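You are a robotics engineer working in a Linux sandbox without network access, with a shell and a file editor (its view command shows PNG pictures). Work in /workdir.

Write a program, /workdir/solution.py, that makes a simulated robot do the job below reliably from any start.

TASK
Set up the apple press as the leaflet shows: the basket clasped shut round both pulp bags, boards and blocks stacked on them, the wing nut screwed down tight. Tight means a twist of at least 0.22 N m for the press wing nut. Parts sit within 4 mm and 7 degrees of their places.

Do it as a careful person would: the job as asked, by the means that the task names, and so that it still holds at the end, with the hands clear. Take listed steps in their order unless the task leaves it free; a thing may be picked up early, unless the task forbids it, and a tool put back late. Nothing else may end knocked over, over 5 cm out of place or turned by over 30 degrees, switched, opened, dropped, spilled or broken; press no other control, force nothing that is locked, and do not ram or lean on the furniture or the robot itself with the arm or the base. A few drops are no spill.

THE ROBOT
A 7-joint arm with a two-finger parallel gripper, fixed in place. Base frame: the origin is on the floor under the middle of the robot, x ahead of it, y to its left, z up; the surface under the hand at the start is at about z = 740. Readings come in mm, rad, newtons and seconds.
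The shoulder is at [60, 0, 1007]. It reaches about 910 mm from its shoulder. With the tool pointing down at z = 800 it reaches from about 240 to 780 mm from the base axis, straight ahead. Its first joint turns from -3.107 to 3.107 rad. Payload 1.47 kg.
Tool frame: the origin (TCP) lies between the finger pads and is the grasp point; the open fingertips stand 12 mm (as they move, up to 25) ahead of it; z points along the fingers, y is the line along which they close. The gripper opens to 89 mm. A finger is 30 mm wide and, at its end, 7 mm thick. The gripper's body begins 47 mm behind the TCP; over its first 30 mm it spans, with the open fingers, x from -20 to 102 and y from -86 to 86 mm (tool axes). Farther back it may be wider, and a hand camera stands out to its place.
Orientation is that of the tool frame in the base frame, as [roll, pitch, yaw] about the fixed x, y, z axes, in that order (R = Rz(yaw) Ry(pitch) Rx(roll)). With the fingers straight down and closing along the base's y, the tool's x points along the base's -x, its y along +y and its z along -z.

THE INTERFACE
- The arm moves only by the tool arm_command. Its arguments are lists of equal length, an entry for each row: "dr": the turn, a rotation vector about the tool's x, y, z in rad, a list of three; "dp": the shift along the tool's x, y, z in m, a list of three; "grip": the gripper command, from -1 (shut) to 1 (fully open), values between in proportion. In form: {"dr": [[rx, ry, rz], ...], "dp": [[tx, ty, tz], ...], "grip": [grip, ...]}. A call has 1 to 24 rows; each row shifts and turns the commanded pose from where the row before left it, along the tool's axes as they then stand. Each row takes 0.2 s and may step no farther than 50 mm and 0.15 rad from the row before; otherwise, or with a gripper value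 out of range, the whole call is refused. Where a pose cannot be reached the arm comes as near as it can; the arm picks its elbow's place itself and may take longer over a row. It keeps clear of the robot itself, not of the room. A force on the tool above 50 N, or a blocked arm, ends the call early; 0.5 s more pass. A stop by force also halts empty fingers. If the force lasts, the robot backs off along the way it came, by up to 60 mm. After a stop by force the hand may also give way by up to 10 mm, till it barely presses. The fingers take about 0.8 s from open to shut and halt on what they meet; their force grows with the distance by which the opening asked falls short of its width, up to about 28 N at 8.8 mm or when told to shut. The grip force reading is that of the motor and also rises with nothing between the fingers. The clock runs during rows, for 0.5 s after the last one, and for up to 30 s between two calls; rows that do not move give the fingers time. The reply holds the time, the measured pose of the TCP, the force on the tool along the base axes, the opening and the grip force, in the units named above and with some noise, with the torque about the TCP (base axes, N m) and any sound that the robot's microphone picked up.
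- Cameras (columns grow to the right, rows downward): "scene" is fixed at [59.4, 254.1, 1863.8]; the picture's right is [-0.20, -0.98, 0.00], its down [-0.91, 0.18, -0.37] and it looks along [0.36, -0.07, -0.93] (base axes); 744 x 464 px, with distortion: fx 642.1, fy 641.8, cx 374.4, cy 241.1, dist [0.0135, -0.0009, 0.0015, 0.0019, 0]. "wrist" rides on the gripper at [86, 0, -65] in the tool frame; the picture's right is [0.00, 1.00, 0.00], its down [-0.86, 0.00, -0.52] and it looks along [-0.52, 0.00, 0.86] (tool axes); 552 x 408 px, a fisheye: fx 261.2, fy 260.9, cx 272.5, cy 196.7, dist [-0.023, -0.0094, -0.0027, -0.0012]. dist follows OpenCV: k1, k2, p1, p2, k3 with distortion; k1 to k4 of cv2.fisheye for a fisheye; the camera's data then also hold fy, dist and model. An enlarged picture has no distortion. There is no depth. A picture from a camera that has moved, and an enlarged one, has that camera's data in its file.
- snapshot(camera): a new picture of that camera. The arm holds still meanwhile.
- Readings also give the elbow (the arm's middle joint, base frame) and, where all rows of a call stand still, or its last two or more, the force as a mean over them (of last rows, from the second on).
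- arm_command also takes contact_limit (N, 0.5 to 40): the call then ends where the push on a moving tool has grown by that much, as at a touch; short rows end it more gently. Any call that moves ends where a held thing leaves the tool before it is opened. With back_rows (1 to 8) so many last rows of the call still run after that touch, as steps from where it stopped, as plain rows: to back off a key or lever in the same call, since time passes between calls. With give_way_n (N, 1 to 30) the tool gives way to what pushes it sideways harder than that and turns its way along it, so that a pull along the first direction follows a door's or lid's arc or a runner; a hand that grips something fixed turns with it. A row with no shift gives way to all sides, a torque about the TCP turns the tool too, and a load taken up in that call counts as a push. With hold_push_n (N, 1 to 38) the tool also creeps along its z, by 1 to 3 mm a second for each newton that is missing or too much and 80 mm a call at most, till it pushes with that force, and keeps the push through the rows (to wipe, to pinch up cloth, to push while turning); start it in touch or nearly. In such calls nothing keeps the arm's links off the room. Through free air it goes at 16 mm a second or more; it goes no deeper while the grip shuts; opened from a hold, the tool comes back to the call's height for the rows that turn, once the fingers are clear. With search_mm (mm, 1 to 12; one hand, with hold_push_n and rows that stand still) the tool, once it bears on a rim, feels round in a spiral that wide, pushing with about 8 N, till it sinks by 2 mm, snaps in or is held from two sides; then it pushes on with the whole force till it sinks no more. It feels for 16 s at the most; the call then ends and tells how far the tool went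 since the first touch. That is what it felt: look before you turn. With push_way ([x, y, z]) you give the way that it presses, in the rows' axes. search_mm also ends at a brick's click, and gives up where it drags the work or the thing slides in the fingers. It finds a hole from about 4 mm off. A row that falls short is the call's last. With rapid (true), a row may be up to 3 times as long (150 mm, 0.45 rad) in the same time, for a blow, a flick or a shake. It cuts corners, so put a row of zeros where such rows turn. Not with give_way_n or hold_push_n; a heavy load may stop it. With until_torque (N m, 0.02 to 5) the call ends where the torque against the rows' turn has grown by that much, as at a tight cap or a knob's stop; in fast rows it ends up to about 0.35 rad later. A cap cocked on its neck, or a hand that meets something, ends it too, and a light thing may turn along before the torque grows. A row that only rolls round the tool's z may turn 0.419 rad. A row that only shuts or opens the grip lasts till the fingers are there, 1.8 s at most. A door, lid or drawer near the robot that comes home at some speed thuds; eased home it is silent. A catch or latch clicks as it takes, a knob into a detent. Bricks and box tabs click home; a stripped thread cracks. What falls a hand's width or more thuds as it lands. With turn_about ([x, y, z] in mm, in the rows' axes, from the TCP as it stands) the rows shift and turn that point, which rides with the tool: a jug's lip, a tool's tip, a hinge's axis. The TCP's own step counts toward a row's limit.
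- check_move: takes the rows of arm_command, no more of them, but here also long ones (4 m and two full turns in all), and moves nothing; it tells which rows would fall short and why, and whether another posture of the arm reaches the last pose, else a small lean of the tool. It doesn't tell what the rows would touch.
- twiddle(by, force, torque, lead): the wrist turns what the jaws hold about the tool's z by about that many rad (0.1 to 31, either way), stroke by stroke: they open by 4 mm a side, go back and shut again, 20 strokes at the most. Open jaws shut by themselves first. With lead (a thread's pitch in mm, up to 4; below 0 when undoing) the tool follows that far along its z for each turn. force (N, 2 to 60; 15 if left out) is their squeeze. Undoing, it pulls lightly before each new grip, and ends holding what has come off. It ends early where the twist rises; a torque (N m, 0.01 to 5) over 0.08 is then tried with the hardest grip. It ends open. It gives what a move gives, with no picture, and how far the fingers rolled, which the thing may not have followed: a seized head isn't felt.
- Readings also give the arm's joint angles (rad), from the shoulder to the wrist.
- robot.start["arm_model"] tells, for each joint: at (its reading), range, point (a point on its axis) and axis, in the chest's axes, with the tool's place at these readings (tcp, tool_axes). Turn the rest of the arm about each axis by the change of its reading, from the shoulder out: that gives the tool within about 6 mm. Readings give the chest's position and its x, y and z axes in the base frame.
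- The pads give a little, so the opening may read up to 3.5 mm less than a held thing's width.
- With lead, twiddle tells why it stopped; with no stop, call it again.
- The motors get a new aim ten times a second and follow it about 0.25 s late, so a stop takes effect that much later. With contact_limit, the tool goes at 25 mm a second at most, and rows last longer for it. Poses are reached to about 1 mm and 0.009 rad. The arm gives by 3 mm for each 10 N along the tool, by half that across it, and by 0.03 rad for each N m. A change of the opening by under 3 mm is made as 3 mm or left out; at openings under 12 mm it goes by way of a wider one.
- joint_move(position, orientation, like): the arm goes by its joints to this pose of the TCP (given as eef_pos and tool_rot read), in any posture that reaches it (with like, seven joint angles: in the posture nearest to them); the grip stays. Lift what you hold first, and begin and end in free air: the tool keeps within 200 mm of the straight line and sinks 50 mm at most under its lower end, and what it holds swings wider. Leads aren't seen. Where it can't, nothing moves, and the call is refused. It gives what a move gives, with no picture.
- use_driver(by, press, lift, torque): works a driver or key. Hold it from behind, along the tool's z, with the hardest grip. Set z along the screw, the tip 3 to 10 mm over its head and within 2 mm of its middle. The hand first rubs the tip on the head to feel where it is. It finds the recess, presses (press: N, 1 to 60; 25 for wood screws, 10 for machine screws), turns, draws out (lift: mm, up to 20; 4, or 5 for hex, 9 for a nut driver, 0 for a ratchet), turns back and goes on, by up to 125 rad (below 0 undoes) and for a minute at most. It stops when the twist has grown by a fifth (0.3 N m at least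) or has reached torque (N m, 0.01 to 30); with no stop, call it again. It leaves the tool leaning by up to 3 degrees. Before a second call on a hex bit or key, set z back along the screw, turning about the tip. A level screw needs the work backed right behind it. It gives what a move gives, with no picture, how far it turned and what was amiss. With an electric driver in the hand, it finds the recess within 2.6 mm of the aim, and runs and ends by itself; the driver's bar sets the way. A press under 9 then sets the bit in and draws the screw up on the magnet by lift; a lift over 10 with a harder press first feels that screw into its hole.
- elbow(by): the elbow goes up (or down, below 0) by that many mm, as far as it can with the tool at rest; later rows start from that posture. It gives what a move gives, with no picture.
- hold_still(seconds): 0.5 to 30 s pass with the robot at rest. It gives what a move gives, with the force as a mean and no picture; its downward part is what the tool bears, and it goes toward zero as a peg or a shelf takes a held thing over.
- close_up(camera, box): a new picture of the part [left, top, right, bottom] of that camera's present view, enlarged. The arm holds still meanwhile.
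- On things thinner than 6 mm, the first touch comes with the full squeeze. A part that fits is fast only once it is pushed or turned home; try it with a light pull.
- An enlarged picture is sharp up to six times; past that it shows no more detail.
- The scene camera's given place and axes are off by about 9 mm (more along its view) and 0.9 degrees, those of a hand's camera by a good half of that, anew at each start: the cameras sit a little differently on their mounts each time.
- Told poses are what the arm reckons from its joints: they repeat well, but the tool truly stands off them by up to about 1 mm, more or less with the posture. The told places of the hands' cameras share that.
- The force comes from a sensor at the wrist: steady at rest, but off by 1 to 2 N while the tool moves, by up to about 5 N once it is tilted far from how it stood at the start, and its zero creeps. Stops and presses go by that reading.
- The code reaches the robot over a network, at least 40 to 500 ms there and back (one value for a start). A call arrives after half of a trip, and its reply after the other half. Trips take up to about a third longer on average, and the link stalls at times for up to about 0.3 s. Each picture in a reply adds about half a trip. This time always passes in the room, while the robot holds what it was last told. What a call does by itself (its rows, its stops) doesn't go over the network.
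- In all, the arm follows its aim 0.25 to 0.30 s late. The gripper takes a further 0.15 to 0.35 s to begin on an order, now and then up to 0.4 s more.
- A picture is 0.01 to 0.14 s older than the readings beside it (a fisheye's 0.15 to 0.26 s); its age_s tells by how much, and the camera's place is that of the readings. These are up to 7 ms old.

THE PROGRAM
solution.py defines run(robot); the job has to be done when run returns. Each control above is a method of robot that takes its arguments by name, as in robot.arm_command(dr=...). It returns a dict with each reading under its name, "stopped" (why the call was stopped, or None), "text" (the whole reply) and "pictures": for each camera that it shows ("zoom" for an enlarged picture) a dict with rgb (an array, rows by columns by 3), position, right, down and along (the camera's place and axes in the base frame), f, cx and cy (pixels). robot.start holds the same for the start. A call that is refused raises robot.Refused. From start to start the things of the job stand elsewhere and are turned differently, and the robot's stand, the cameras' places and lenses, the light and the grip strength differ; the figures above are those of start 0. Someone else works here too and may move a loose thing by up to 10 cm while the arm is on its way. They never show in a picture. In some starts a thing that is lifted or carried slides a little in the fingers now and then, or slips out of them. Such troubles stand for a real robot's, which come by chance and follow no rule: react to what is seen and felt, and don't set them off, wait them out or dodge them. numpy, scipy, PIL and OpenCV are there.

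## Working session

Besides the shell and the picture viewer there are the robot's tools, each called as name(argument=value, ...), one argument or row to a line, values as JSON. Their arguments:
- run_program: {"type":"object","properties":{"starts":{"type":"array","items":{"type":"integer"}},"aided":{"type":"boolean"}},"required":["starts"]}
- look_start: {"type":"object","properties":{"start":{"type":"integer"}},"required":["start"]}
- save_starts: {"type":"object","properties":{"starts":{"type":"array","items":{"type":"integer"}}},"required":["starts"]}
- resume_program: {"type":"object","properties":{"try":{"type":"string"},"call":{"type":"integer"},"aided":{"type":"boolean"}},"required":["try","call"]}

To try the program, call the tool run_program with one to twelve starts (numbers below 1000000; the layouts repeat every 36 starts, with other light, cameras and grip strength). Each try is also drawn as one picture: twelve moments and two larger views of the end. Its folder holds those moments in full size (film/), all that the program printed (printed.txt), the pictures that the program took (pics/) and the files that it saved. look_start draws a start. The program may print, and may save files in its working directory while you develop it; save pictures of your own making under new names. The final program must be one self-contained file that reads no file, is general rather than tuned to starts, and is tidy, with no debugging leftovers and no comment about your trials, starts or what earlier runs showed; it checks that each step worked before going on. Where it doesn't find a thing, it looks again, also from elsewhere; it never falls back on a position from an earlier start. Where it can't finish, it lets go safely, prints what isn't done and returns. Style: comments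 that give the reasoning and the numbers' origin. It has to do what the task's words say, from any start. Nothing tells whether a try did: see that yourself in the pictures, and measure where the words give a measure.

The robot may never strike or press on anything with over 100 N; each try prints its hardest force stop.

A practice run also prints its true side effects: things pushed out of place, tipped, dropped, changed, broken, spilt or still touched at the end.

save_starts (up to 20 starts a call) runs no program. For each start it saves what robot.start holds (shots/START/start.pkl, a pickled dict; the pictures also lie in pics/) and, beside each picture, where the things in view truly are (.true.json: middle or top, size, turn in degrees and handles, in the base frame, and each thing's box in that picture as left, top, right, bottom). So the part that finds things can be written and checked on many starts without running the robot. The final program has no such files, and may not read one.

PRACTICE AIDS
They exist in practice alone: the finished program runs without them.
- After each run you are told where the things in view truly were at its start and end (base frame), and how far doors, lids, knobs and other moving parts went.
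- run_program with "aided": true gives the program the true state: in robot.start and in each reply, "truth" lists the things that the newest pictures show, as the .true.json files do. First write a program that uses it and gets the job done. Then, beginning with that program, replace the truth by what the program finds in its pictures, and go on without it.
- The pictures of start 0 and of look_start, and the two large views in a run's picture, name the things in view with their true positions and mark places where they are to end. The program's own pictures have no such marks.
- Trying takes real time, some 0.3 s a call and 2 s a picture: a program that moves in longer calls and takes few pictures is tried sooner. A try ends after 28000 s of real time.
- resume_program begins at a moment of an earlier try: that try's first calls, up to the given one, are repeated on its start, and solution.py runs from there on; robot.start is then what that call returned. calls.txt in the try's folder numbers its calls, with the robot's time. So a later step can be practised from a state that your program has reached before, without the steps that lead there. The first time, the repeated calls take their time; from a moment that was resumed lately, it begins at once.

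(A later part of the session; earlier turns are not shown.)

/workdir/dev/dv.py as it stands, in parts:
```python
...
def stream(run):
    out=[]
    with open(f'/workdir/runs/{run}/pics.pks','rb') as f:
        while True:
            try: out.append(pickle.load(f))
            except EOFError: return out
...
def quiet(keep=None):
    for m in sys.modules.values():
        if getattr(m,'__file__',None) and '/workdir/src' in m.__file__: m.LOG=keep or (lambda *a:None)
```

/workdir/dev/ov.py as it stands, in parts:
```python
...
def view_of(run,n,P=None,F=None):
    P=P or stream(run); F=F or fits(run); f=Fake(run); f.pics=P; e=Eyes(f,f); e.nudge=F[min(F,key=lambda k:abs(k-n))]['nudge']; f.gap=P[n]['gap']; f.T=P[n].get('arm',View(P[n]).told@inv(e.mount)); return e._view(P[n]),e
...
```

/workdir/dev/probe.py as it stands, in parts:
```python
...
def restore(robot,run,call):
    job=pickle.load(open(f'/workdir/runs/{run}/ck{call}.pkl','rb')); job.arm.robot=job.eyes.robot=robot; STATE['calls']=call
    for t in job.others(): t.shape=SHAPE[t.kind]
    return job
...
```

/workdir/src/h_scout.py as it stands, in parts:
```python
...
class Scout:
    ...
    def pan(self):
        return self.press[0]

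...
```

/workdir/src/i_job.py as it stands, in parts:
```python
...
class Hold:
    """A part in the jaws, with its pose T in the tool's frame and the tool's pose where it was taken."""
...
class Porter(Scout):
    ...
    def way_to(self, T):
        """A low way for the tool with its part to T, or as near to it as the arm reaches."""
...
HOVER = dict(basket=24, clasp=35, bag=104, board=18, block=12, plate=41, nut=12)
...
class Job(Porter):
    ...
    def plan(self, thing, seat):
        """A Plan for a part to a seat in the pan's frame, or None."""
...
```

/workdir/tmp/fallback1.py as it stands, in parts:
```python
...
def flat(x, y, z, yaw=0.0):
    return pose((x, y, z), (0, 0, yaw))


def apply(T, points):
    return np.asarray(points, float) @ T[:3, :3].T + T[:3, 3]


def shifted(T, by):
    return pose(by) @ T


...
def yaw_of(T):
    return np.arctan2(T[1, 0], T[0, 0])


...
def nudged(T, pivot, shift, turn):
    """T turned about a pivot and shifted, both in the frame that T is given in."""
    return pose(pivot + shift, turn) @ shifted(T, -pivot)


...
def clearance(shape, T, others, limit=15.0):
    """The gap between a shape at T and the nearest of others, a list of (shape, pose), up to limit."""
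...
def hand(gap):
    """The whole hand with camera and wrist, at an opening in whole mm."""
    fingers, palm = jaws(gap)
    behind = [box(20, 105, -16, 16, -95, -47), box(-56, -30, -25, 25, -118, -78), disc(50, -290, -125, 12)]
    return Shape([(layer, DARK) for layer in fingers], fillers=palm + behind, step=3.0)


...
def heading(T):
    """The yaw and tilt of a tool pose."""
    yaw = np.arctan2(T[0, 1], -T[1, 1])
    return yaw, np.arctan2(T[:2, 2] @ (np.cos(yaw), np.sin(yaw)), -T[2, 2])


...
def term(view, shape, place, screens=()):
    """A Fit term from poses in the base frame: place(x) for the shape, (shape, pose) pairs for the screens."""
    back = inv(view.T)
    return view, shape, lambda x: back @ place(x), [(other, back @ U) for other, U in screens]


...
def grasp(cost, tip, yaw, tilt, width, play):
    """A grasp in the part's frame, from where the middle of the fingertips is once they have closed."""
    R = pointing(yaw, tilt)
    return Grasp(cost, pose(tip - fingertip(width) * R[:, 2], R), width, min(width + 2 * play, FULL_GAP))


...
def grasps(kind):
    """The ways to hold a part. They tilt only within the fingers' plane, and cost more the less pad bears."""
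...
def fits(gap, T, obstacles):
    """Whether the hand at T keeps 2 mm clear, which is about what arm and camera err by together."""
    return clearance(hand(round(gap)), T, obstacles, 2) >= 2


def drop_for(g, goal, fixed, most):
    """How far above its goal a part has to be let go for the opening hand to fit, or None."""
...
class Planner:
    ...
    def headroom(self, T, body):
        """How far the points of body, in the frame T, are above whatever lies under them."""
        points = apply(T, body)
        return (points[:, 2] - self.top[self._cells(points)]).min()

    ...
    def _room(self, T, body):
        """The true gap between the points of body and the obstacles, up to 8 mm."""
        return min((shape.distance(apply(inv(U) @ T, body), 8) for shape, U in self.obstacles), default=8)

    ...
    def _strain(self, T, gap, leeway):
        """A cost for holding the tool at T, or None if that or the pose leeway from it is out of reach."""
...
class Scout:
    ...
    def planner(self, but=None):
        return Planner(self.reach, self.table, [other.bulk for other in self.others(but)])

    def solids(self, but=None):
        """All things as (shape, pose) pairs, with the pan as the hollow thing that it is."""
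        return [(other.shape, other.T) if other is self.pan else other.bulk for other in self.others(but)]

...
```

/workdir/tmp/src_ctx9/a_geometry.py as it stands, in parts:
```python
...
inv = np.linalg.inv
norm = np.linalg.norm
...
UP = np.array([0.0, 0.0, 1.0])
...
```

```bash
cd /workdir/dev && cat > t36.py <<'E'
from dv import *
import i_job,probe
from i_job import *
quiet(print)
job=probe.restore(None,'042_start37',369)
th=[t for t in job.loose if t.kind=='bag'][0]
seats=next(s for k,s in job.steps if s); plan=job.plan(th,seats[0])
print(job.pan.T[:3,3],np.degrees(yaw_of(job.pan.T)),plan.goal[:3,3],np.degrees(yaw_of(plan.goal)))
kind='bag'
outward = (apply(plan.goal, th.shape.middle) - job.pan.T[:3, 3]) * (1, 1, 0); outward/=norm(outward); print(outward)
waits = [shifted(plan.goal, aside * outward + (HOVER[kind] + 8) * UP) for aside in (40, 25, 10, 0)]
for T in waits: print((T@plan.grasp.T)[:3,3], fits(plan.grasp.width, T @ plan.grasp.T, job.solids(th)))
job.hold=Hold(th,plan.grasp,th.T@plan.grasp.T); job.arm.aim=shifted(th.T@plan.grasp.T,LIFT*UP)
goal=next((T for T in waits if fits(plan.grasp.width, T @ plan.grasp.T, job.solids(th))), waits[-1])
way=job.way_to(goal@inv(job.hold.T)); pl=job.planner(th)
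for T in way: print(T[:3,3],round(np.degrees(heading(T)[0])),round(pl.headroom(T,job.hold.body)),round(pl._room(T,job.hold.body),1))
E
OMP_NUM_THREADS=1 python t36.py
```

```text
[397.2 538.8 740. ] -44.972363830037665 [397.4 539.  782. ] -44.972363830037665
[0.7 0.7 0. ]
[428.8 605.8 991.7] True
[418.2 595.2 991.7] True
[407.6 584.6 991.7] True
[400.6 577.5 991.7] True
[ 19.2 642.4 867.6] 57 32 8
[ 19.2 642.4 867.6] 57 32 8
[ 36.8 634.3 860.6] 54 25 8
[ 54.4 626.1 862.6] 51 16 8
[ 72.  618.  862.6] 48 14 8
[ 89.7 609.8 862.6] 45 15 8
[107.3 601.7 862.1] 42 17 8
[124.9 593.5 860.6] 39 14 8
[142.6 585.4 860.6] 36 16 8
[160.2 577.2 860.6] 33 14 8
[177.8 569.1 860.6] 29 25 8
[195.4 560.9 860.6] 26 25 8
[213.1 552.8 906.7] 23 71 8
[230.7 544.6 982.8] 20 90 8
[248.3 536.5 984.9] 17 16 8
[265.9 528.3 985. ] 14 14 8
[283.6 520.2 985.1] 11 14 8
[301.2 512.  985.2] 8 14 8
[318.8 503.9 985.4] 5 14 8
[336.4 495.7 985.5] 2 14 8
[354.1 487.5 996.8] -2 25 8
[371.7 479.4 996.8] -5 14 8
[389.3 471.2 996.8] -8 14 8
[407.  463.1 996.8] -11 14 8
[424.6 454.9 996.8] -14 16 8
[442.2 446.8 994.8] -17 84 8
[459.8 438.6 925. ] -20 34 8
[477.5 430.5 904.7] -23 53 8
[478.7 440.8 969.7] -26 118 8
[472.7 459.3 996.9] -29 41 8
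[466.7 477.8 997.1] -33 14 8
[460.7 496.2 997.1] -36 14 8
[454.7 514.7 997.1] -39 14 8
[448.7 533.2 997.1] -42 14 8
[442.7 551.6 997.1] -45 18 8
[442.7 551.6 993.1] -45 14 8
[408.  571.6 991.7] -45 -59 4.9
```

```bash
cd /workdir && sed -n 49,112p runs/042_start44/log.txt | cut -c1-230
```

```text
== basket cost 0.4 drop 0 [139.4  15. ] [-110.4   15. ] [17.3 55.4 98.1]
    159.6 [ 560.4   99.1 1038.2] F [-0.  -0.4 -0.5] T [8. 0. 1.] gap 26.4 q3,7 [0.6 0.1]  
    166.2 [ 307.   115.6 1001.2] F [-0.4 -0.7 -0.4] T [11. -1.  0.] gap 26.4 q3,7 [ 0.2 -2.3]  
    167.2 [ 307.   115.7 1001.2] F [-0.2 -0.6 -0.4] T [12. -1.  0.] gap 26.4 q3,7 [ 0.2 -2.3]  
  press [559.3  97.4 738.9] [-1.5 -1.8 -0.4 -0. ] 0.40 n169
sight basket [317.9 103.6 786.2] [-2.3 -2.2  0. ] 0.79 0.49
    #17 err basket [-0.1 -0.4 -0.8] y0.1 lean 0.0/0
    171.6 [292.4  86.2 867.6] F [-0.1 -0.5 -0.5] T [ 9. -2. -1.] gap 26.4 q3,7 [ 0.2 -2.5]  
sight basket [318.7 103.7 786.2] [0.8 0.1 0. ] 0.68 0.61
    #18 err basket [ 0.7 -0.3 -0.8] y0.0 lean 0.0/0
    174.0 [294.   86.3 867.3] F [-0.3 -0.6 -0.3] T [10. -2. -2.] gap 26.4 q3,7 [ 0.2 -2.5]  
    176.6 [294.   86.4 837.4] F [-0.2 -0.6 -0.3] T [11. -3. -1.] gap 26.4 q3,7 [ 0.2 -2.5]  
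    178.4 [294.   86.3 837.5] F [-0.4 -0.6 -0. ] T [ 6.  0. -2.] gap 10.0 q3,7 [ 0.2 -2.5]  
  resting [0.4 0.2 0.1] [-0.2  0.2  0.6] 0.60
    #19 err basket [ 1.1  0.  -0.7] y0.5 lean 0.1/1
    182.2 [294.2  85.8 867.1] F [-0.2 -0.5 -2.1] T [ 7.  1. -2.] gap 10.0 q3,7 [ 0.2 -2.5]  
    186.0 [329.7  99.3 900.5] F [-0.3 -0.6 -2. ] T [11.  1.  0.] gap 10.0 q3,7 [ 0.2 -2.1]  
  press [561.7  98.8 738.8] [ 0.9 -0.4 -0.4 -0. ] 0.49 n654
    192.4 [617.1 203.7 908. ] F [-0.5 -0.2 -1.7] T [  8. -12.   3.] gap 10.0 q3,7 [0.6 1.5]  
    196.9 [656.5  80.9 911. ] F [-0.3 -0.4 -2. ] T [ 2. -7.  1.] gap 10.0 q3,7 [0.3 2.3]  
  held [ 0.1  0.1  0.9  0.6  3.2 -0.5] 0.60 n175
    199.3 [656.6  80.9 926. ] F [-0.4 -0.4 -2. ] T [ 2. -9.  1.] gap 10.0 q3,7 [0.3 2.3]  
  held [ 0.1  0.1  1.   0.8  3.3 -0.5] 0.61 n354
  press [561.3  99.  738.7] [ 0.5 -0.1 -0.5 -0. ] 0.48 n352
    #22 err basket [ 0.9 -0.1 -1.2] y-0.2 lean 3.4/3 pan [ 1.3 -1.  -1.3] y-0.0 lean 0.0/0
    203.6 [616.8  79.5 903.6] F [-0.3 -0.1 -2.1] T [ 1. -7.  2.] gap 10.0 q3,7 [0.4 2.3]  
  held [-1.  -0.1  1.  -0.   1.6 -0.5] 0.72 n402
  press [560.4 100.  739.5] [-0.9  1.   0.3 -0. ] 0.67 n758
    #23 err basket [-0.1  0.4 -1.5] y-0.4 lean 1.8/2 pan [ 0.4  0.  -0.5] y-0.0 lean 0.0/0
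    205.9 [616.4  79.9 903.7] F [ 0.8 -0.2 -2.6] T [ 4. -7. -4.] gap 10.0 q3,7 [0.4 2.3] stopped in row 2: the force on the tool changed by as much as was asked; the com 
LOST basket Lost(<f_find.Thing object at 0x7fa1755350f0>)
    213.1 [494.2  85.9 913.8] F [-0.4 -0.4 -2. ] T [ 9. -9.  2.] gap 10.0 q3,7 [0.4 0.6]  
    218.7 [294.1  85.8 871.2] F [-0.2 -0.4 -1.9] T [ 6.  1. -2.] gap 10.0 q3,7 [-0.3 -2.3]  
    220.1 [294.3  85.9 868.7] F [-0.4 -0.5 -1.8] T [ 6. -2. -2.] gap 10.0 q3,7 [-0.3 -2.3]  
    223.9 [294.1  85.8 844.2] F [-0.5 -0.4 -1.8] T [ 7. -3. -2.] gap 10.0 q3,7 [-0.3 -2.3] stopped in row 15: the force on the tool changed by as much as was asked; the co 
    225.7 [294.2  85.8 844.3] F [-0.5 -0.5 -0.6] T [ 9. -3. -1.] gap 16.4 q3,7 [-0.3 -2.3]  
    227.6 [294.   85.9 874.2] F [-0.5 -0.6 -0.5] T [ 9. -5. -2.] gap 16.4 q3,7 [-0.3 -2.3]  
    229.4 [294.4  86.2 903.8] F [-0.4 -0.4 -0.5] T [ 8. -4. -2.] gap 16.4 q3,7 [-0.2 -2.2]  
    231.8 [294.4  86.2 903.7] F [-0.4 -0.4 -0.5] T [ 6. -4. -2.] gap 88.8 q3,7 [-0.2 -2.2]  
    238.7 [ 537.4   37.8 1030.3] F [-0.4 -0.4 -0.5] T [ 7. -7.  1.] gap 88.8 q3,7 [0.1 0. ]  
    242.1 [ 646.8   16.3 1032.5] F [-0.5 -0.4 -0.4] T [ 7. -7.  0.] gap 88.8 q3,7 [0. 1.]  
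    247.2 [ 691.   116.7 1044. ] F [-0.4 -0.5 -0.3] T [ 7. -6.  1.] gap 88.8 q3,7 [0.2 0.1]  
    252.3 [ 611.4  195.5 1029.8] F [-0.4 -0.4 -0.4] T [ 9. -7.  1.] gap 88.8 q3,7 [ 0.4 -0.9]  
  press [560.3  99.6 736.5] [-0.1 -0.4 -2.8 -0. ] 0.45 n1605
checkpoint 76
== basket cost 0.7 drop 0 [141.2  19.8] [-110.4   15. ] [17.3 55.4 98.1]
    260.7 [ 611.4  195.5 1029.8] F [-0.4 -0.6 -0.5] T [ 9. -6.  0.] gap 26.4 q3,7 [ 0.4 -0.9]  
    266.8 [ 317.2  102.8 1000.2] F [-0.5 -0.8 -0.2] T [12. -3. -3.] gap 26.4 q3,7 [ 0.2 -2.5]  
  press [558.5  97.  739. ] [-1.9 -3.  -0.2 -0.1] 0.40 n151
sight basket [312.4 107.3 789.6] [-4.   3.2  0. ] 0.67 0.38
    #27 err basket [-3.6  2.4  2.6] y-0.3 lean 4.8/0
    271.2 [293.1  86.8 869.1] F [ 0.1 -0.5 -0.5] T [ 8. -2. -2.] gap 26.4 q3,7 [ 0.3 -2.6]  
sight basket [312.  108.8 789.6] [-0.5  1.5  0. ] 0.44 0.27
    #28 err basket [-4.   3.9  2.6] y0.7 lean 4.8/0
LOST basket Lost(<f_find.Thing object at 0x7fa1755350f0>)
    274.3 [293.4  86.9 899.7] F [-0.3 -0.7 -0.2] T [10. -3. -4.] gap 26.4 q3,7 [ 0.3 -2.6]  
    276.7 [293.4  86.9 899.6] F [-0.3 -0.6 -0.2] T [10. -2. -3.] gap 88.8 q3,7 [ 0.3 -2.6]  
    283.9 [ 357.1   52.6 1032.2] F [-0.4 -0.5 -0.3] T [ 9. -6.  2.] gap 88.8 q3,7 [ 0.4 -0.2]  
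    287.1 [ 383.1   38.2 1030.6] F [-0.2 -0.4 -0.5] T [ 7. -4. -1.] gap 88.8 q3,7 [0.5 0.7]  
    292.5 [ 403.4  148.6 1030.6] F [-0.2 -0.5 -0.4] T [10. -3.  1.] gap 88.8 q3,7 [ 0.5 -0.2]  
    297.7 [ 308.7  208.4 1030.7] F [-0.2 -0.4 -0.3] T [ 8. -3.  1.] gap 88.8 q3,7 [ 0.4 -1.1]  
  press [561.5  99.3 738. ] [ 1.1 -0.8 -1.2 -0. ] 0.44 n1415
  found basket [317.2 106.1 786.2] 163 lean 0 [64.2 35.5] 0.89
checkpoint 90
```

```bash
cd /workdir/dev && cat > t37.py <<'E'
from dv import *
import i_job,probe
from i_job import *
quiet(print)
job=probe.restore(None,'042_start44',40)
th=sorted([t for t in job.loose if t.kind=='basket'],key=lambda t:norm(t.middle-job.pan.middle))[0]
seats=next(s for k,s in job.steps if s)
for s in seats:
    plan=job.plan(th,s); g=plan.grasp
    print(plan.cost,g.T[:3,3],np.degrees(heading(plan.goal@g.T)),[round(clearance(hand(10),shifted(plan.goal@g.T,u*UP),job.solids(th),20),1) for u in (0,12,24)])
job=probe.restore(None,'042_start44',184)
th=[t for t in job.loose if t.kind=='clasp'][0]; print(th.T, th.middle)
pl=job.planner(th); seats=next(s for k,s in job.steps if s)
for g in grasps('clasp'):
    take=th.T@g.T; st=pl._strain(take,g.width,LIFT*UP)
    if take[2,2]<-0.3:
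        room=[round(clearance(hand(round(gap)), shifted(take, up * UP), pl.obstacles, 12),1) for gap, up in ((g.width, 0), (g.opening, 0), (g.opening, 20), (g.opening, 45))]
        goal=job.pan.T@seats[0]
        print(g.width,np.degrees(heading(take)).round(),st,room,apply(take,hand(round(g.width)).corners)[:,2].min()-job.table,[(pl._strain(goal@flat(0,0,0,a)@g.T,g.width,35*UP),drop_for(g,goal@flat(0,0,0,a),job.solids(th),0)) for a in (0,np.pi)])
E
OMP_NUM_THREADS=1 python t37.py
```

```text
0.40769984856010916 [17.3 55.4 98.1] [-110.4   15. ] [np.float64(3.1), np.float64(3.1), np.float64(3.1)]
0.8043290415255349 [16.4 55.8 97.1] [69.6 22. ] [np.float64(3.1), np.float64(3.1), np.float64(3.1)]
[[  -0.     0.8   -0.6  565.4]
 [  -0.    -0.6   -0.8 -227.7]
 [  -1.     0.     0.   741. ]
 [   0.     0.     0.     1. ]] [ 551.  -247.6  741. ]
20 [-126.  -68.] None [np.float64(-10.0), np.float64(-10.8), np.float64(-8.5), np.float64(-2.3)] -68.548575140205 [(np.float64(0.14743483117676698), None), (np.float64(0.14743483117676698), 0.0)]
20 [-126.  -68.] None [np.float64(-10.0), np.float64(-10.6), np.float64(-8.5), np.float64(-1.3)] -68.548575140205 [(np.float64(0.14743483117676698), None), (np.float64(0.14743483117676698), 0.0)]
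20 [-126.  -68.] None [np.float64(-10.2), np.float64(-10.2), np.float64(-8.5), np.float64(0.3)] -68.548575140205 [(np.float64(0.14743483117676698), None), (np.float64(0.14743483117676698), 0.0)]
20 [-126.  -60.] None [np.float64(-8.5), np.float64(-8.5), np.float64(-8.5), np.float64(2.1)] -43.060933786002124 [(np.float64(0.2741556778080377), None), (np.float64(0.2741556778080377), 0.0)]
20 [-126.  -52.] None [np.float64(-8.5), np.float64(-8.5), np.float64(-2.3), np.float64(9.4)] -27.85206175448957 [(np.float64(0.4398675541720074), None), (np.float64(0.4398675541720074), 0.0)]
20 [-126.  -45.] None [np.float64(-8.2), np.float64(-8.2), np.float64(5.0), 12] -14.020494407544561 [(np.float64(0.6168502750680852), None), (np.float64(0.6168502750680852), 0.0)]
20 [-126.  -38.] 1.3196026625160213 [np.float64(-3.1), np.float64(-3.0), np.float64(5.2), 12] -0.045602237296634485 [(np.float64(0.82368550310326), None), (np.float64(0.82368550310326), None)]
20 [-126.  -30.] 0.8224670334241133 [np.float64(-1.6), np.float64(-1.9), np.float64(5.1), 12] -0.06961524227074278 [(np.float64(1.0966227112321507), None), (np.float64(1.1055504483538254), None)]
20 [54. 68.] None [np.float64(-9.4), np.float64(-10.8), np.float64(-7.0), np.float64(10.1)] -11.503761870539165 [(np.float64(0.44230449353030094), None), (np.float64(0.44230449353030094), 0.0)]
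20 [54. 68.] None [np.float64(-9.4), np.float64(-10.6), np.float64(-7.0), np.float64(10.0)] -11.503761870539165 [(np.float64(0.44230449353030094), None), (np.float64(0.44230449353030094), 0.0)]
20 [54. 68.] None [np.float64(-9.4), np.float64(-10.1), np.float64(-8.1), np.float64(10.0)] -11.503761870539165 [(np.float64(0.44230449353030094), None), (np.float64(0.44230449353030094), 0.0)]
20 [54. 60.] 1.3041371903819574 [np.float64(-5.3), np.float64(-8.1), np.float64(3.6), 12] -0.033012701892175755 [(np.float64(0.8224670334241131), None), (np.float64(0.8224670334241131), 0.0)]
20 [54. 52.] 0.904057268216004 [np.float64(-4.9), np.float64(-5.0), np.float64(4.4), 12] -0.02836730946842181 [(np.float64(1.3196026625160222), None), (np.float64(1.3196026625160222), 0.0)]
20 [54. 45.] 0.6168502750680845 [np.float64(-4.1), np.float64(-4.1), np.float64(5.0), 12] 0.04484956605415391 [(np.float64(1.8505508252042557), None), (np.float64(1.8505508252042557), 0.0)]
20 [54. 38.] 0.4398675541720071 [np.float64(-3.1), np.float64(-3.0), np.float64(5.6), 12] -0.045602237296634485 [(np.float64(2.47105650930978), None), (np.float64(2.47105650930978), None)]
20 [54. 30.] 0.2741556778080378 [np.float64(-1.6), np.float64(-1.9), np.float64(6.3), 12] -0.06961524227074278 [(np.float64(3.2898681336964524), None), (np.float64(3.2898681336964524), None)]
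```

```bash
cd /workdir && for r in runs/03[89]* runs/04[0-2]*; do grep -H -A14 "nudge bag" $r/log.txt | grep "nudge\|seated\|err" | cut -c1-190; done | sed 's/runs.//; s/.log.txt//' | head -60; grep -B3 "nudge bag" runs/042_start45/log.txt | cut -c1-160
```

```text
042_start39:  nudge bag [-0.2 -4.4  0. ] [-92.3  32.2] 0
042_start39-  seated [ 1.7 -0.9 -1.1  0.2  1.4 -1. ] 0.61 n404
042_start39-    #56 err bag [ 0.1  0.5 -0.6] y-0.1 lean 1.4/0 pan [-0.2 -0.9  0.5] y-0.1 lean 0.0/0
042_start40:  nudge bag [0.3 4.6 0. ] [-34.2  24.2] 0
042_start40-  seated [ 1.5  0.7  0.1  0.3  0.6 -0.6] 0.61 n347
042_start40-    #56 err bag [ 1.1 -0.7  0.8] y-0.3 lean 0.7/0 pan [0.8 0.3 0.7] y0.3 lean 0.0/0
042_start40:  nudge bag [0.3 4.2 0.1] [86.5 33.6] 0
042_start40-  seated [-0.1  1.3 -0.1 -0.5 -0.8  1.3] 0.52 n408
042_start40-    #66 err bag [-0.1 -0.4  0.4] y0.6 lean 1.0/0 pan [0.8 0.9 0.6] y0.3 lean 0.0/0
042_start41:  nudge bag [ 4.   3.8 -0.1] [73.5 31.9] 0
042_start41-  seated [ 0.9  2.1  1.9 -0.   0.6 -1. ] 0.68 n404
042_start41-    #58 err bag [-2.3  1.3  1.9] y-0.7 lean 0.6/0 pan [-0.2  0.9 -0.1] y0.4 lean 0.0/0
042_start41:  nudge bag [-2.6 -2.5  0. ] [104.3  24.1] 0
042_start41-  seated [ 0.2 -1.3  0.2 -0.4 -1.  -1.5] 0.63 n352
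042_start41-    #60 err bag [-0.   1.1  0.2] y-0.2 lean 1.0/0 pan [-0.2  1.1  0. ] y0.3 lean 0.0/0
042_start45:  nudge bag [-0.1  4.8 -0.1] [121.6  31. ] 0
042_start45-  seated [-1.   1.7  1.7 -0.9 -1.7  0.6] 0.55 n429
042_start45-    #57 err bag [-0.7 -2.   1.9] y0.2 lean 1.9/0 pan [0.  0.6 0.2] y0.6 lean 0.0/0
042_start45:  nudge bag [-0.2  4.4  0.1] [-27.1  30.7] 0
042_start45-  seated [ 2.   1.6  0.1 -0.2  0.5  1.3] 0.59 n359
042_start45-    #67 err bag [ 0.5 -0.4  0.5] y-1.2 lean 0.6/0 pan [ 0.8 -0.   0.4] y0.5 lean 0.0/0
042_start59:  nudge bag [0.2 3.5 0. ] [-33.5  23.9] 0
042_start59-  seated [ 1.   3.  -0.  -0.4  1.5  0.6] 0.59 n349
042_start59-    #56 err bag [-1.2 -1.4 -0.4] y-0.6 lean 1.5/0 pan [ 0.1 -0.9 -0.3] y-0.2 lean 0.0/0
042_start59:  nudge bag [-0.3 -4.5  0. ] [26.4 30.5] 0
  press [541.2 126.6 740.3] [ 0.3  0.3  0.7 -0.1] 0.60 n1516
  seated [-1.8 -3.3  0.5 -1.4  0.3  0.1] 0.55 n487
    #55 err bag [-1.3  0.1  0.9] y-0.4 lean 1.5/0 pan [0.2 0.8 0.3] y0.5 lean 0.0/0
  nudge bag [-0.1  4.8 -0.1] [121.6  31. ] 0
--
  press [540.8 126.7 740.1] [-0.6  0.3  0.4 -0.1] 0.60 n1547
  seated [ 1.1 -2.9  1.1  0.7  1.1  1.4] 0.58 n486
    #65 err bag [0.6 1.1 1.1] y-0.1 lean 1.3/0 pan [-0.2  0.8  0.1] y0.5 lean 0.0/0
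  nudge bag [-0.2  4.4  0.1] [-27.1  30.7] 0grep: runs/041_start56/log.txt: No such file or directory
```

```bash
cd /workdir && for r in runs/042*; do echo $r; awk '/^== board/{f=1} /^== block/{f=0} f' $r/log.txt | grep -A1 "^== \|seated\|lowered" | grep "== \|seated\|lowered\|err board" | cut -c1-110 | head -14; done
```

```text
runs/042_start37
== board cost 0.9 drop 3 [142.4   8. ] [135.6   8. ] [28.3 30.  29.3]
  lowered [-0.6  0.1 -1. ] drop 3.1 False
  seated [-0.1 -0.1  1.8 -1.8 -0.9  0.4] 0.58 n638
    #151 err board [0.9 0.7 1.6] y0.9 lean 2.0/0 pan [ 1.   0.9 -0.1] y0.1 lean 0.0/0
== board cost 0.9 drop 3 [-26.   8.] [135.4   8. ] [28.3 30.  29.3]
  lowered [ 0.7  1.1 12.1] drop 3.1 True
== board cost 1.2 drop 3 [-25.2   8.7] [135.4   8. ] [28.3 30.  29.3]
  lowered [ 0.8  0.9 12.1] drop 3.1 True
== board cost 1.2 drop 5 [154.6  -9. ] [-44.6  -8. ] [28.3 30.  27.3]
  lowered [ 0.5  0.8 10.2] drop 5 True
== board cost 1.3 drop 4 [155.   13.8] [135.2  15. ] [-31.1  30.   28.7]
  lowered [-0.2 -0.2  0.4] drop 3.8 False
  seated [ 0.6  1.2 -1.  -0.3 -2.1 -0.4] 0.49 n638
    #190 err board [ 0.3  1.2 -1.3] y-0.5 lean 2.1/0 pan [ 1.2  1.9 -0.4] y0.1 lean 0.0/0
runs/042_start39
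== board cost 0.8 drop 5 [-78.3  15. ] [-91.5  15. ] [-27.1  30.3  28.7]
  lowered [-0.   0.4  0.6] drop 5 False
  seated [ 0.   1.2  2.8  0.3  7.2 -0.4] 0.75 n665
    #80 err board [ 0.5 -0.2  0.1] y0.1 lean 7.3/8 pan [-0.2 -0.7  0.3] y-0.1 lean 0.0/0
== board cost 0.9 drop 3 [54.2  8. ] [-91.5   8. ] [-28.3  30.   29.3]
  lowered [-0.7 -0.4 13.6] drop 3.1 True
== board cost 1.5 drop 5 [52.7  9.8] [-91.3   8. ] [-28.3  30.   27.3]
  lowered [ 0.8  0.8 12.3] drop 5 True
== board cost 1.1 drop 4 [52.2 -2.8] [-91.3  -8. ] [28.3 30.  27.3]
== board cost 1.6 drop 2 [46.7 -3. ] [-91.3  -8. ] [32.3 29.5 29.4]
  lowered [-0.  -0.  16.6] drop 2.5 True
== board cost 1.9 drop 4 [50.2 -1.9] [ 89. -15.] [35.1 29.5 28.9]
== board cost 1.6 drop 4 [ 68.9 -15. ] [-91.2 -15. ] [31.1 30.  28.7]
  lowered [ 0.1 -0.2 16. ] drop 3.8 True
runs/042_start40
== board cost 0.7 drop 4 [-88.1  -8. ] [-93.8  -8. ] [-24.3  30.4  29.2]
  lowered [0.3 0.1 0.7] drop 3.8 False
  seated [ 0.3  1.6  1.8  2.4 -4.1 -3.9] 0.65 n682
    #82 err board [-0.1 -0.4  0.5] y0.4 lean 4.8/5 pan [0.5 0.2 0.7] y0.3 lean 0.0/0
  lowered [-0.8  0.2  0.5] drop 3.8 False
  seated [-0.6  0.9 -0.1 -0.1  0.2 -1.1] 0.66 n687
    #87 err board [ 0.2 -0.1  0.5] y0.1 lean 0.2/0 pan [0.6 0.1 0.5] y0.4 lean 0.0/0
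== board cost 0.9 drop 4 [94.5  8. ] [86.4  8. ] [28.3 30.  29.3]
== board cost 0.9 drop 4 [81.5  8. ] [86.4  8. ] [28.3 30.  29.3]
  lowered [-0.2 -0.2 -0.4] drop 3.8 False
  seated [-0.6 -1.1  0.6  0.1 -0.8  0. ] 0.67 n723
    #101 err board [0.5 0.4 1.1] y0.4 lean 0.8/0 pan [0.7 0.9 0.5] y0.3 lean 0.0/0
  seated [ 0.5 -2.3 -1.2  1.6 -0.4  1.1] 0.37 n387
  seated [-0.2 -0.8 -0.1  1.2 -0.2  1.1] 0.63 n520
runs/042_start41
== board cost 0.9 drop 3 [-29.1   8. ] [45.3  8. ] [-28.3  30.   29.3]
  lowered [-0.1 -0.9  0.9] drop 3.1 False
  seated [-0.  -1.   0.1  0.2  2.  -0.6] 0.72 n657
    #99 err board [-0.1 -0.1 -0.4] y-0.2 lean 2.0/0 pan [ 0.2  0.8 -0.5] y0.3 lean 0.0/0
== board cost 1.4 drop 3 [-105.7   -8. ] [45.7 -8. ] [-28.3  30.   29.3]
  lowered [-0.4 -0.8  0.8] drop 3.1 False
  seated [-2.6 -3.6  3.  -2.6  2.4 -3.5] 0.67 n764
    #107 err board [-0.3 -0.3 -0. ] y0.2 lean 3.5/4 pan [ 0.3  0.7 -0.1] y0.3 lean 0.0/0
  lowered [ 0.1  0.2 -1. ] drop 3.1 False
  seated [ 0.6  0.  -0.2 -0.5 -0.3 -0.5] 0.68 n661
    #112 err board [-0.5 -0.8 -0.4] y0.2 lean 0.5/0 pan [ 0.1  0.6 -0.2] y0.3 lean 0.0/0
  seated [ 0.3  0.1 -0.8  0.6 -0.6 -0.3] 0.65 n539
  seated [-0.7  0.   0.1 -1.1  1.2 -0.3] 0.62 n429
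runs/042_start44
runs/042_start45
== board cost 1.0 drop 4 [50. -8.] [-88.4  -8. ] [28.3 30.  29.3]
  lowered [ 0.2 -0.2  0.5] drop 3.8 True
  lowered [ 1.1 -0.3  3.1] drop 3.8 True
  lowered [ 0.3 -0.2  0.4] drop 3.8 False
  seated [-0.9  0.5  2.4  1.9  2.6 -1.9] 0.45 n750
    #85 err board [ 0.5 -5.2  0.9] y-8.4 lean 3.3/5 pan [ 0.3 -0.6  0.5] y0.6 lean 0.0/0
  lowered [1.  0.  6.3] drop 3.8 True
  lowered [0.2 0.3 6.7] drop 3.8 True
  lowered [-0.3  0.1  4. ] drop 3.8 True
  lowered [-0.1 -0.1  1.3] drop 3.8 True
  lowered [ 0.3 -0.4  3.6] drop 3.8 True
  lowered [0.3 0.1 6.5] drop 3.8 True
  lowered [-1.4 -0.2  0.6] drop 3.8 False
  seated [0.8 2.7 2.4 2.4 3.9 5.1] 0.67 n675
runs/042_start51
== board cost 0.9 drop 3 [28.2  8. ] [-47.6   8. ] [28.3 30.  29.3]
  lowered [ 0.9 -0.5  1. ] drop 3.1 False
  seated [ 0.5  0.   0.8 -0.8  0.8  0.6] 0.76 n762
    #78 err board [ 0.5 -0.5  0.8] y0.1 lean 1.1/0 pan [0.8 0.1 0. ] y0.4 lean 0.0/0
== board cost 0.9 drop 4 [112.9   8. ] [-47.5   8. ] [-28.3  30.   29.3]
  lowered [0.3 0.8 0. ] drop 3.8 False
  seated [-1.5  1.   0.7  1.7 -1.6  0.7] 0.75 n720
    #86 err board [ 0.6 -0.2  0.8] y0.3 lean 2.4/0 pan [0.7 0.1 0. ] y0.5 lean 0.0/0
  seated [ 0.9  0.5  0.3 -2.1 -1.8  1.7] 0.58 n483
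  seated [ 0.9  0.5 -0.6 -1.5 -1.3  0.6] 0.63 n535
runs/042_start54
runs/042_start59
== board cost 0.9 drop 3 [122.4   8. ] [-94.1   8. ] [-28.3  30.   29.3]
  lowered [-0.6 -0.6  3.5] drop 3.1 True
  lowered [ 0.  -0.2 -0.5] drop 3.1 False
  seated [ 1.2  1.5  0.7  0.4 -1.   0.4] 0.73 n733
    #83 err board [-0.4 -1.2  0.4] y-0.7 lean 1.1/0 pan [-0.2 -1.2 -0.2] y-0.2 lean 0.0/0
== board cost 0.9 drop 4 [96.1  8. ] [-93.8   8. ] [28.3 30.  29.3]
  lowered [ 0.1 -0.2  0.5] drop 3.8 False
  seated [ 0.3  0.3  0.4  1.1  0.4 -0.1] 0.76 n666
    #91 err board [-0.6 -1.3  0. ] y0.2 lean 1.2/0 pan [-0.5 -1.  -0.4] y-0.1 lean 0.0/0
  seated [ 0.6  1.9 -0.3  1.1  0.3 -0.9] 0.60 n454
  seated [-1.   0.3 -0.4 -1.9  0.4  1.5] 0.56 n523
```

```bash
cd /workdir/dev && cat > t38.py <<'E'
import re,glob,numpy as np
num=lambda s:[float(x) for x in re.findall(r'-?\d+\.?\d*(?:e-?\d+)?',s)]
R={}
for f in sorted(glob.glob('/workdir/runs/03[3-9]*/log.txt')+glob.glob('/workdir/runs/04*/log.txt')):
    L=open(f).read().split('\n'); yaw=None
    for i,l in enumerate(L):
        if l.startswith('pan '): yaw=np.radians(num(l)[-2])
        if l.startswith('  seated') and yaw is not None and ' err ' in L[i+1] and ' pan ' in L[i+1]:
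            k=L[i+1].split()[2]; v=re.findall(r'\[([^\]]*)\]',L[i+1]); e=np.array(num(v[0]))-num(v[1]); s=np.array(num(l)[:3])
            Rz=np.array([[np.cos(yaw),np.sin(yaw),0],[-np.sin(yaw),np.cos(yaw),0],[0,0,1]])
            R.setdefault(k,[]).append(np.r_[Rz@e,Rz@(s-e)])
for k,v in R.items():
    v=np.array(v); v=v[np.abs(v).max(1)<9]; print(k,len(v),'err sd',v[:,:3].std(0).round(2),'mean',v[:,:3].mean(0).round(2),'true sd',v[:,3:].std(0).round(2))
v=np.array(R['bag']); print(np.sort(np.abs(v[:,0]))[-12:].round(1)); print(v[np.argsort(-np.hypot(v[:,3],v[:,4]))[:14]].round(1))
E
python t38.py; grep -A14 "nudge bag" ../runs/042_start45/log.txt | head -16 | cut -c1-130
```

```text
basket 97 err sd [0.52 0.81 0.43] mean [-0.16 -0.21 -0.32] true sd [0.78 0.53 0.05]
clasp 145 err sd [0.74 0.5  1.07] mean [-0.03 -0.17 -0.58] true sd [0.92 0.84 0.05]
bag 92 err sd [0.72 0.89 0.88] mean [ 0.07 -0.31  0.14] true sd [2.4  1.44 0.06]
board 51 err sd [0.95 0.46 0.51] mean [-0.15 -0.11  0.34] true sd [1.32 0.82 0.77]
block 83 err sd [0.91 0.74 0.54] mean [-0.4  -0.31 -0.88] true sd [0.97 0.93 0.05]
plate 17 err sd [0.72 0.6  0.28] mean [-0.89 -0.36 -0.96] true sd [0.59 0.61 0.05]
nut 17 err sd [0.51 0.41 0.28] mean [-0.2   0.05 -0.63] true sd [0.4  0.32 0.05]
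[1.  1.1 1.2 1.2 1.2 1.3 1.4 1.4 1.4 1.5 1.5 2.6]
[[-0.7 -1.   1.1  4.1 -2.4  0. ]
 [ 0.6 -0.8 -0.6  4.   2.1  0. ]
 [-0.8 -0.2  0.1  3.8 -2.3  0.1]
 [ 2.6 -0.8  1.7 -4.3 -0.2  0. ]
 [-0.6  1.3 -0.1  3.7 -2.   0.1]
 [ 0.1  0.3  0.7 -3.4  2.4 -0. ]
 [ 0.4 -0.6  0.  -3.5 -1.8  0.1]
 [ 0.2  0.4  0.5 -3.6 -1.8  0.1]
 [-1.2 -0.9  0.8  3.1 -2.3  0.1]
 [-0.9 -0.8  0.7  3.1 -2.3 -0. ]
 [ 0.4 -0.9  0.8 -2.8 -2.5  0. ]
 [-0.2  1.1  0.   3.   2.3  0. ]
 [ 1.  -0.   0.7 -3.7 -0.5  0. ]
 [-0.3  0.7 -0.3 -3.7  0.4  0. ]]
  nudge bag [-0.1  4.8 -0.1] [121.6  31. ] 0
    497.1 [ 542.7   60.9 1024.7] F [ 0.1 -0.7  0.3] T [11.  1.  2.] gap 0.0 q3,7 [ 0.3 -1.7]  
    501.0 [572.7 112.8 928.1] F [ 0.6 -0.8  0.1] T [ 4. -2.  1.] gap 0.0 q3,7 [ 0.3 -2.2]  
    505.3 [572.7 113.3 898.8] F [ 0.  -0.6  1.2] T [3. 1. 2.] gap 0.0 q3,7 [ 0.3 -2.2] stopped in row 17: the force on the tool ch
    507.2 [572.7 113.2 898.7] F [-0.1  0.2  4.6] T [8. 1. 3.] gap 0.0 q3,7 [ 0.3 -2.2]  
    509.2 [572.7 113.3 898.6] F [-1.  -0.9  7.9] T [9. 2. 1.] gap 0.0 q3,7 [ 0.3 -2.2]  
    511.2 [572.9 113.2 898.7] F [-2.  -1.4 11.5] T [7. 7. 1.] gap 0.0 q3,7 [ 0.3 -2.2]  
    513.3 [574.3 114.4 899.3] F [-1.5 -5.7 11.9] T [-9.  6.  4.] gap 0.0 q3,7 [ 0.3 -2.2]  
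    515.2 [573.4 120.6 898.5] F [-0.5 -2.  11.1] T [ 4. -1.  4.] gap 0.0 q3,7 [ 0.3 -2.2]  
    516.5 [573.4 120.6 898.5] F [-1.2 -1.  11.1] T [6. 2. 1.] gap 0.0 q3,7 [ 0.3 -2.2]  
    518.5 [572.1 120.  922.8] F [ 0.5 -0.9  0.5] T [10.  4.  1.] gap 0.0 q3,7 [ 0.3 -2.1]  
    522.9 [ 575.8   70.8 1024.7] F [ 0.3 -0.8  0.6] T [11.  3.  3.] gap 0.0 q3,7 [ 0.3 -2.1]  
  press [541.  126.4 740.2] [-0.2 -0.2  0.6  0. ] 0.68 n1550
  seated [-1.   1.7  1.7 -0.9 -1.7  0.6] 0.55 n429
    #57 err bag [-0.7 -2.   1.9] y0.2 lean 1.9/0 pan [0.  0.6 0.2] y0.6 lean 0.0/0
--
```

```bash
cd /workdir/dev && cat ov.py | head -40; cat dv.py | head -30; ls ../runs | tail -32 | tr '\n' ' '
```

```text
from dv import *
def fits(run):
    out={}
    with open(f'/workdir/runs/{run}/fits.pks','rb') as f:
        while True:
            try: d=pickle.load(f); out[d['n']]=d
            except EOFError: return out
def view_of(run,n,P=None,F=None):
    P=P or stream(run); F=F or fits(run); f=Fake(run); f.pics=P; e=Eyes(f,f); e.nudge=F[min(F,key=lambda k:abs(k-n))]['nudge']; f.gap=P[n]['gap']; f.T=P[n].get('arm',View(P[n]).told@inv(e.mount)); return e._view(P[n]),e
if __name__=='__main__':
    run=sys.argv[1]; P=stream(run); F=fits(run); ims=[]; up=float(sys.argv[2])
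    for a in sys.argv[3:]:
        n=int(a.rstrip('r')); v,e=view_of(run,n,P,F); im=cv2.resize(bright(v.rgb,.8),None,fx=up,fy=up,interpolation=cv2.INTER_CUBIC)
        if n in F and not a.endswith('r'):
            th=[(SHAPE[k],inv(v.T)@T) for k,T in F[n]['things'] if k!='stand']
            for i,(sh,T) in enumerate(th): im=draw(v,sh,T,th[:i]+th[i+1:],up=up,img=im)
        cv2.putText(im,str(n),(5,20),0,.7,(255,0,0),2); ims.append(im)
    mont(ims,'/workdir/tmp/a.png',min(len(ims),max(1,int(1700/552/up))))
import sys; sys.path[:0]=['/workdir/src','/workdir/dev','/workdir']
import pickle, numpy as np, cv2, time
np.set_printoptions(suppress=True,linewidth=200,precision=2)
from f_find import *
from mont import mont
def load(run):
    out=[]
    for p in pickle.load(open(f'/workdir/runs/{run}/pics.pkl','rb')):
        v=View(p); v.pic=p; v.tag=p['tag']; out.append(v)
    return out
def bright(rgb,g=.65): return np.clip((rgb/255.)**g*280,0,255).astype(np.uint8)
def draw(view,shape,T,screens=(),up=1,img=None,col=None):
    if img is None: img=cv2.resize(bright(view.rgb),None,fx=up,fy=up,interpolation=cv2.INTER_CUBIC)
    e=Edges(view,shape,T,screens,1.5)
    if len(e.points):
        ok=(e.strength*np.exp(-0.5*(e.offset/np.maximum(.5*e.scale,1)[:,None])**2)).max(1)>.3
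        for (u,v),o in zip((e.pixels+.5)*up-.5,ok):
            cv2.circle(img,(int(round(u*4)),int(round(v*4))),3,col or ((0,255,0) if o else (0,120,255)),-1,cv2.LINE_AA,2)
    return img
def shapefit(terms,build,par,free,widths=(1.5,1,.7,.5,.4)):
    """terms: (view, shapename, posefn(par), extra) ; build(name,par,extra)->Shape ; free: names. shape params start with 's'"""
    from scipy.spatial import cKDTree
    par=dict(par)
    for width in widths:
        cache={}; Js=[];rs=[];ws=[]
        for v,name,pf,extra in terms:
            key=(name,extra)
            if key not in cache:
                m=build(name,par,extra); D={}
                for k in free:
033_start11 033_start12 033_start13 033_start14 033_start16 033_start17 033_start5 034_start10 035_start10 036_start10 037_start0 037_start13 037_start19 037_start2 037_start20 037_start21 037_start22 037_start23 037_start3 038_start23 039_start3 040_start21 041_start56 042_start37 042_start39 042_start40 042_start41 042_start44 042_start45 042_start51 042_start54 042_start59 
```

```bash
cd /workdir/dev && cat > t39.py <<'E'
"""bag inspection with other priors"""
from dv import *
import i_job,ov,glob,re
from i_job import *
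quiet()
num=lambda s:[float(x) for x in re.findall(r'-?\d+\.?\d*(?:e-?\d+)?',s)]
R=[]
for f in sorted(glob.glob('/workdir/runs/037*/log.txt')+glob.glob('/workdir/runs/042*/log.txt')):
    run=f.split('/')[-2]; L=open(f).read().split('\n'); P=None
    for i,l in enumerate(L):
        if l.startswith('  seated') and ' err bag' in L[i+1] and ' pan ' in L[i+1]:
            if P is None: P=stream(run); F=ov.fits(run)
            n=int(L[i+1].split()[0][1:]); v=re.findall(r'\[([^\]]*)\]',L[i+1]); e=np.array(num(v[0]))-num(v[1]); x=np.array(num(l)[:6])/(1,1,1,57,57,57)
            th=F[n]['things']; T=th[-1][1]; sh=SHAPE['bag']; m=apply(T,sh.middle)
            goal=nudged(shifted(T,-x[:3]),m-x[:3],np.zeros(3),-x[3:]); mid=apply(goal,sh.middle)
            views=[ov.view_of(run,k,P,F)[0] for k in (n-1,n)]
            scr=[(SHAPE[k] if k=='pan' else BULK[k],U) for k,U in th[:-1]]
            terms=[term(vw,sh,lambda x:nudged(goal,mid,x[:3],x[3:]),scr) for vw in views]
            row=[]
            for sp in ([1.5,1.5,1.5,.025,.025,.03],[2,2,1.5,.008,.008,.03],[2,2,.6,.006,.006,.04]):
                fit=Fit(terms,sp,7); row+=[*(goal[:3,:3].T@(e+fit.x[:3]-x[:3]))[:2],fit.support]
            R.append(row)
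R=np.array(R); print(len(R)); print('rms',np.sqrt((R**2).mean(0))); print('mean',R.mean(0)); print('max',np.abs(R).max(0))
E
OMP_NUM_THREADS=1 python t39.py
```

```text
64
rms [0.8 0.9 0.6 0.6 1.  0.6 0.6 1.  0.6]
mean [ 0.1 -0.5  0.6  0.1 -0.7  0.6  0.1 -0.7  0.6]
max [2.6 1.8 0.7 2.2 1.9 0.7 2.  1.9 0.7]
```

```bash
cd /workdir && grep -h "^== bag\|^== fetch bag" runs/037*/log.txt runs/042*/log.txt | cut -c1-120 | sort -k4 -n | tail -22; python dev/ev.py 042_start37 | sed -n 2p | cut -c1-900
```

```text
== bag cost 2.5 drop 24 [-15.9   8. ] [-88.1   8. ] [28.3 29.4 97.4]
== bag cost 2.5 drop 24 [118.8   8. ] [-44.9   8. ] [-28.3  29.4  97.4]
== bag cost 2.5 drop 24 [52.6  8. ] [45.2  8. ] [28.3 29.4 97.4]
== bag cost 2.5 drop 24 [56.6  8. ] [86.3  8. ] [28.3 29.4 97.4]
== bag cost 2.5 drop 24 [68.9  8. ] [90.2  8. ] [28.3 29.4 97.4]
== bag cost 2.5 drop 24 [79.9  8. ] [90.  8.] [-28.3  29.4  97.4]
== bag cost 2.5 drop 24 [82.  8.] [91.6  8. ] [-28.3  29.4  97.4]
== bag cost 2.7 drop 24 [92.3 15. ] [-87.1  15. ] [-31.1  29.4  96.9]
== bag cost 2.8 drop 25 [85.6 15. ] [132.6  15. ] [-31.1  29.4  96.9]
== bag cost 3.0 drop 30 [57.4 -0. ] [-45.   0.] [-25.   29.5  97.7]
== bag cost 3.0 drop 30 [57.6  0.2] [-45.   0.] [-25.   29.5  97.7]
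== bag cost 3.1 drop 25 [117.2  22. ] [-44.7  22. ] [33.9 29.3 96. ]
== bag cost 3.2 drop 28 [-13.6  30. ] [84.9 30. ] [32.8 29.6 94.5]
== bag cost 3.2 drop 28 [134.4  30. ] [135.1  30. ] [-32.8  29.6  94.5]
== bag cost 3.3 drop 29 [-22.8  30. ] [90.3 30. ] [-32.8  29.6  94.5]
== bag cost 3.4 drop 27 [-2.2 30. ] [-95.  30.] [32.8 29.6 94.5]
== bag cost 3.8 drop 33 [48.2 38.6] [134.8  30. ] [-32.8  29.6  89.5]
== bag cost 3.9 drop 29 [49.5 41.1] [134.9  38. ] [-35.6  29.5  92.7]
== bag cost 4.1 drop 28 [151.5  30. ] [-42.4  30. ] [32.8 29.6 94.5]
== bag cost 4.2 drop 33 [49.2 46.3] [134.8  30. ] [-32.8  29.6  89.5]
== bag cost 4.4 drop 29 [49.4 38. ] [135.2  38. ] [-35.6  29.5  92.7]
== bag cost 5.3 drop 30 [41.8 38. ] [134.8  38. ] [-39.6  29.   92.7]
|bag hh hh RIM62 h RIM71 h LOST bag |bag H(-1,1,4d s0.64) H(-1,2,4d s0.65) hh LOST bag |bag h H(-0,1,3d s0.75) hh RIM59 h RIM57 h RIM56 h RIM61 hh RIM57 hh hh RIM58 hh RIM55 hh RIM59 hh RIM57 LOST bag |bag SLIP bag LOST bag |bag hh (2,0,-1,-3d s0.6) |bag LOST bag |bag H(3,-2,0d s0.48) H(3,-2,0d s0.48) h (0,1,0,1d s0.6) (-1,0,-1,0d s0.6) (-2,0,0,0d s0.6) (-1,0,0,3d s0.6) (-1,-1,0,5d s0.5) nudge-clasp (0,0,3,1d s0.5) |board hh (0,0,2,0d s0.6) SLIP board LOST board |board hh RIM12 LOST board |board hh RIM12 LOST board |board hh RIM10 LOST board |board hh (1,1,-1,0d s0.5) |board sight c0.34 s0.27 LOST board
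```

```bash
cd /workdir && for k in basket clasp board block plate nut; do grep -h "^== $k" runs/03[3-9]*/log.txt runs/042*/log.txt | cut -c1-120 | sort -k4 -n | tail -3; done; grep -h "^== fetch" runs/03[3-9]*/log.txt runs/042*/log.txt | cut -c1-140
```

```text
== basket cost 0.9 drop 0 [-37.3 -15. ] [ 69.6 -15. ] [17.3 55.4 98.1]
== basket cost 0.9 drop 0 [-61.8 -22. ] [ 45.2 -22. ] [-4.1 58.  97.1]
== basket cost 0.9 drop 0 [-63.2 -22. ] [ 45.3 -22. ] [-4.1 58.  97.1]
== clasp cost 2.5 drop 0 [27.6  8. ] [135.2   8. ] [-0.  -3.4 67.6]
== clasp cost 6.1 drop 0 [-50.7  17.2] [-42.4  38. ] [-24.2   0.   47.8]
== clasp cost 6.8 drop 0 [-46.3  45. ] [137.6 -45. ] [-25.2   0.   45.1]
== board cost 1.6 drop 4 [ 68.9 -15. ] [-91.2 -15. ] [31.1 30.  28.7]
== board cost 1.7 drop 5 [70.8 11.3] [89.1  8. ] [-32.3  29.5  27.4]
== board cost 1.9 drop 4 [50.2 -1.9] [ 89. -15.] [35.1 29.5 28.9]
== block cost 2.1 drop 2 [-89.8   0. ] [-4.1 -0. ] [26. -0. 33.]
== block cost 2.5 drop 0 [124.3  -0. ] [-45.7  -0. ] [30.  0. 33.]
== block cost 3.1 drop 0 [68. 22.] [ 1.6 22. ] [39.4 -0.  31.2]
== plate cost 0.0 drop 0 [122.  -0.] [74.4 -0. ] [-0.  -0.  31.4]
== plate cost 0.0 drop 0 [91.6  0. ] [135.3  -0. ] [-0.   0.  31.4]
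== plate cost 0.1 drop 0 [91. -0.] [0.3 0. ] [-0.   0.  31.4]
== nut cost 3.2 drop 0 [-113.9   -0. ] [134.8   0. ] [ 0.   0.  31.7]
== nut cost 3.5 drop 0 [66.1 -0. ] [134.8   0. ] [-0.  -0.  31.7]
== nut cost 8.6 drop 0 [-113.9    0. ] [134.8   0. ] [ 0.   0.  31.7]
== fetch bag [129.9 608.3] cost 2.9 [ 0.  0. 30.] [55.4 45. ]
== fetch block [ 476.4 -243.7] cost 1.9 [  0.   0. -15.] [20.2 30. ]
== fetch drag plate [-35.   60.6   0. ] 5 cost 4.9 [-60.1  48. ] [-16.1  36.3  30.8]
== fetch bag [125. 600.] cost 2.9 [ 0.  0. 30.] [55.3 45. ]
== fetch block [525. 175.] cost 2.3 [  8.   0. -15.] [78.6  9.1]
== fetch block [ 475. -250.] cost 1.9 [  0.   0. -15.] [19.9 30. ]
```

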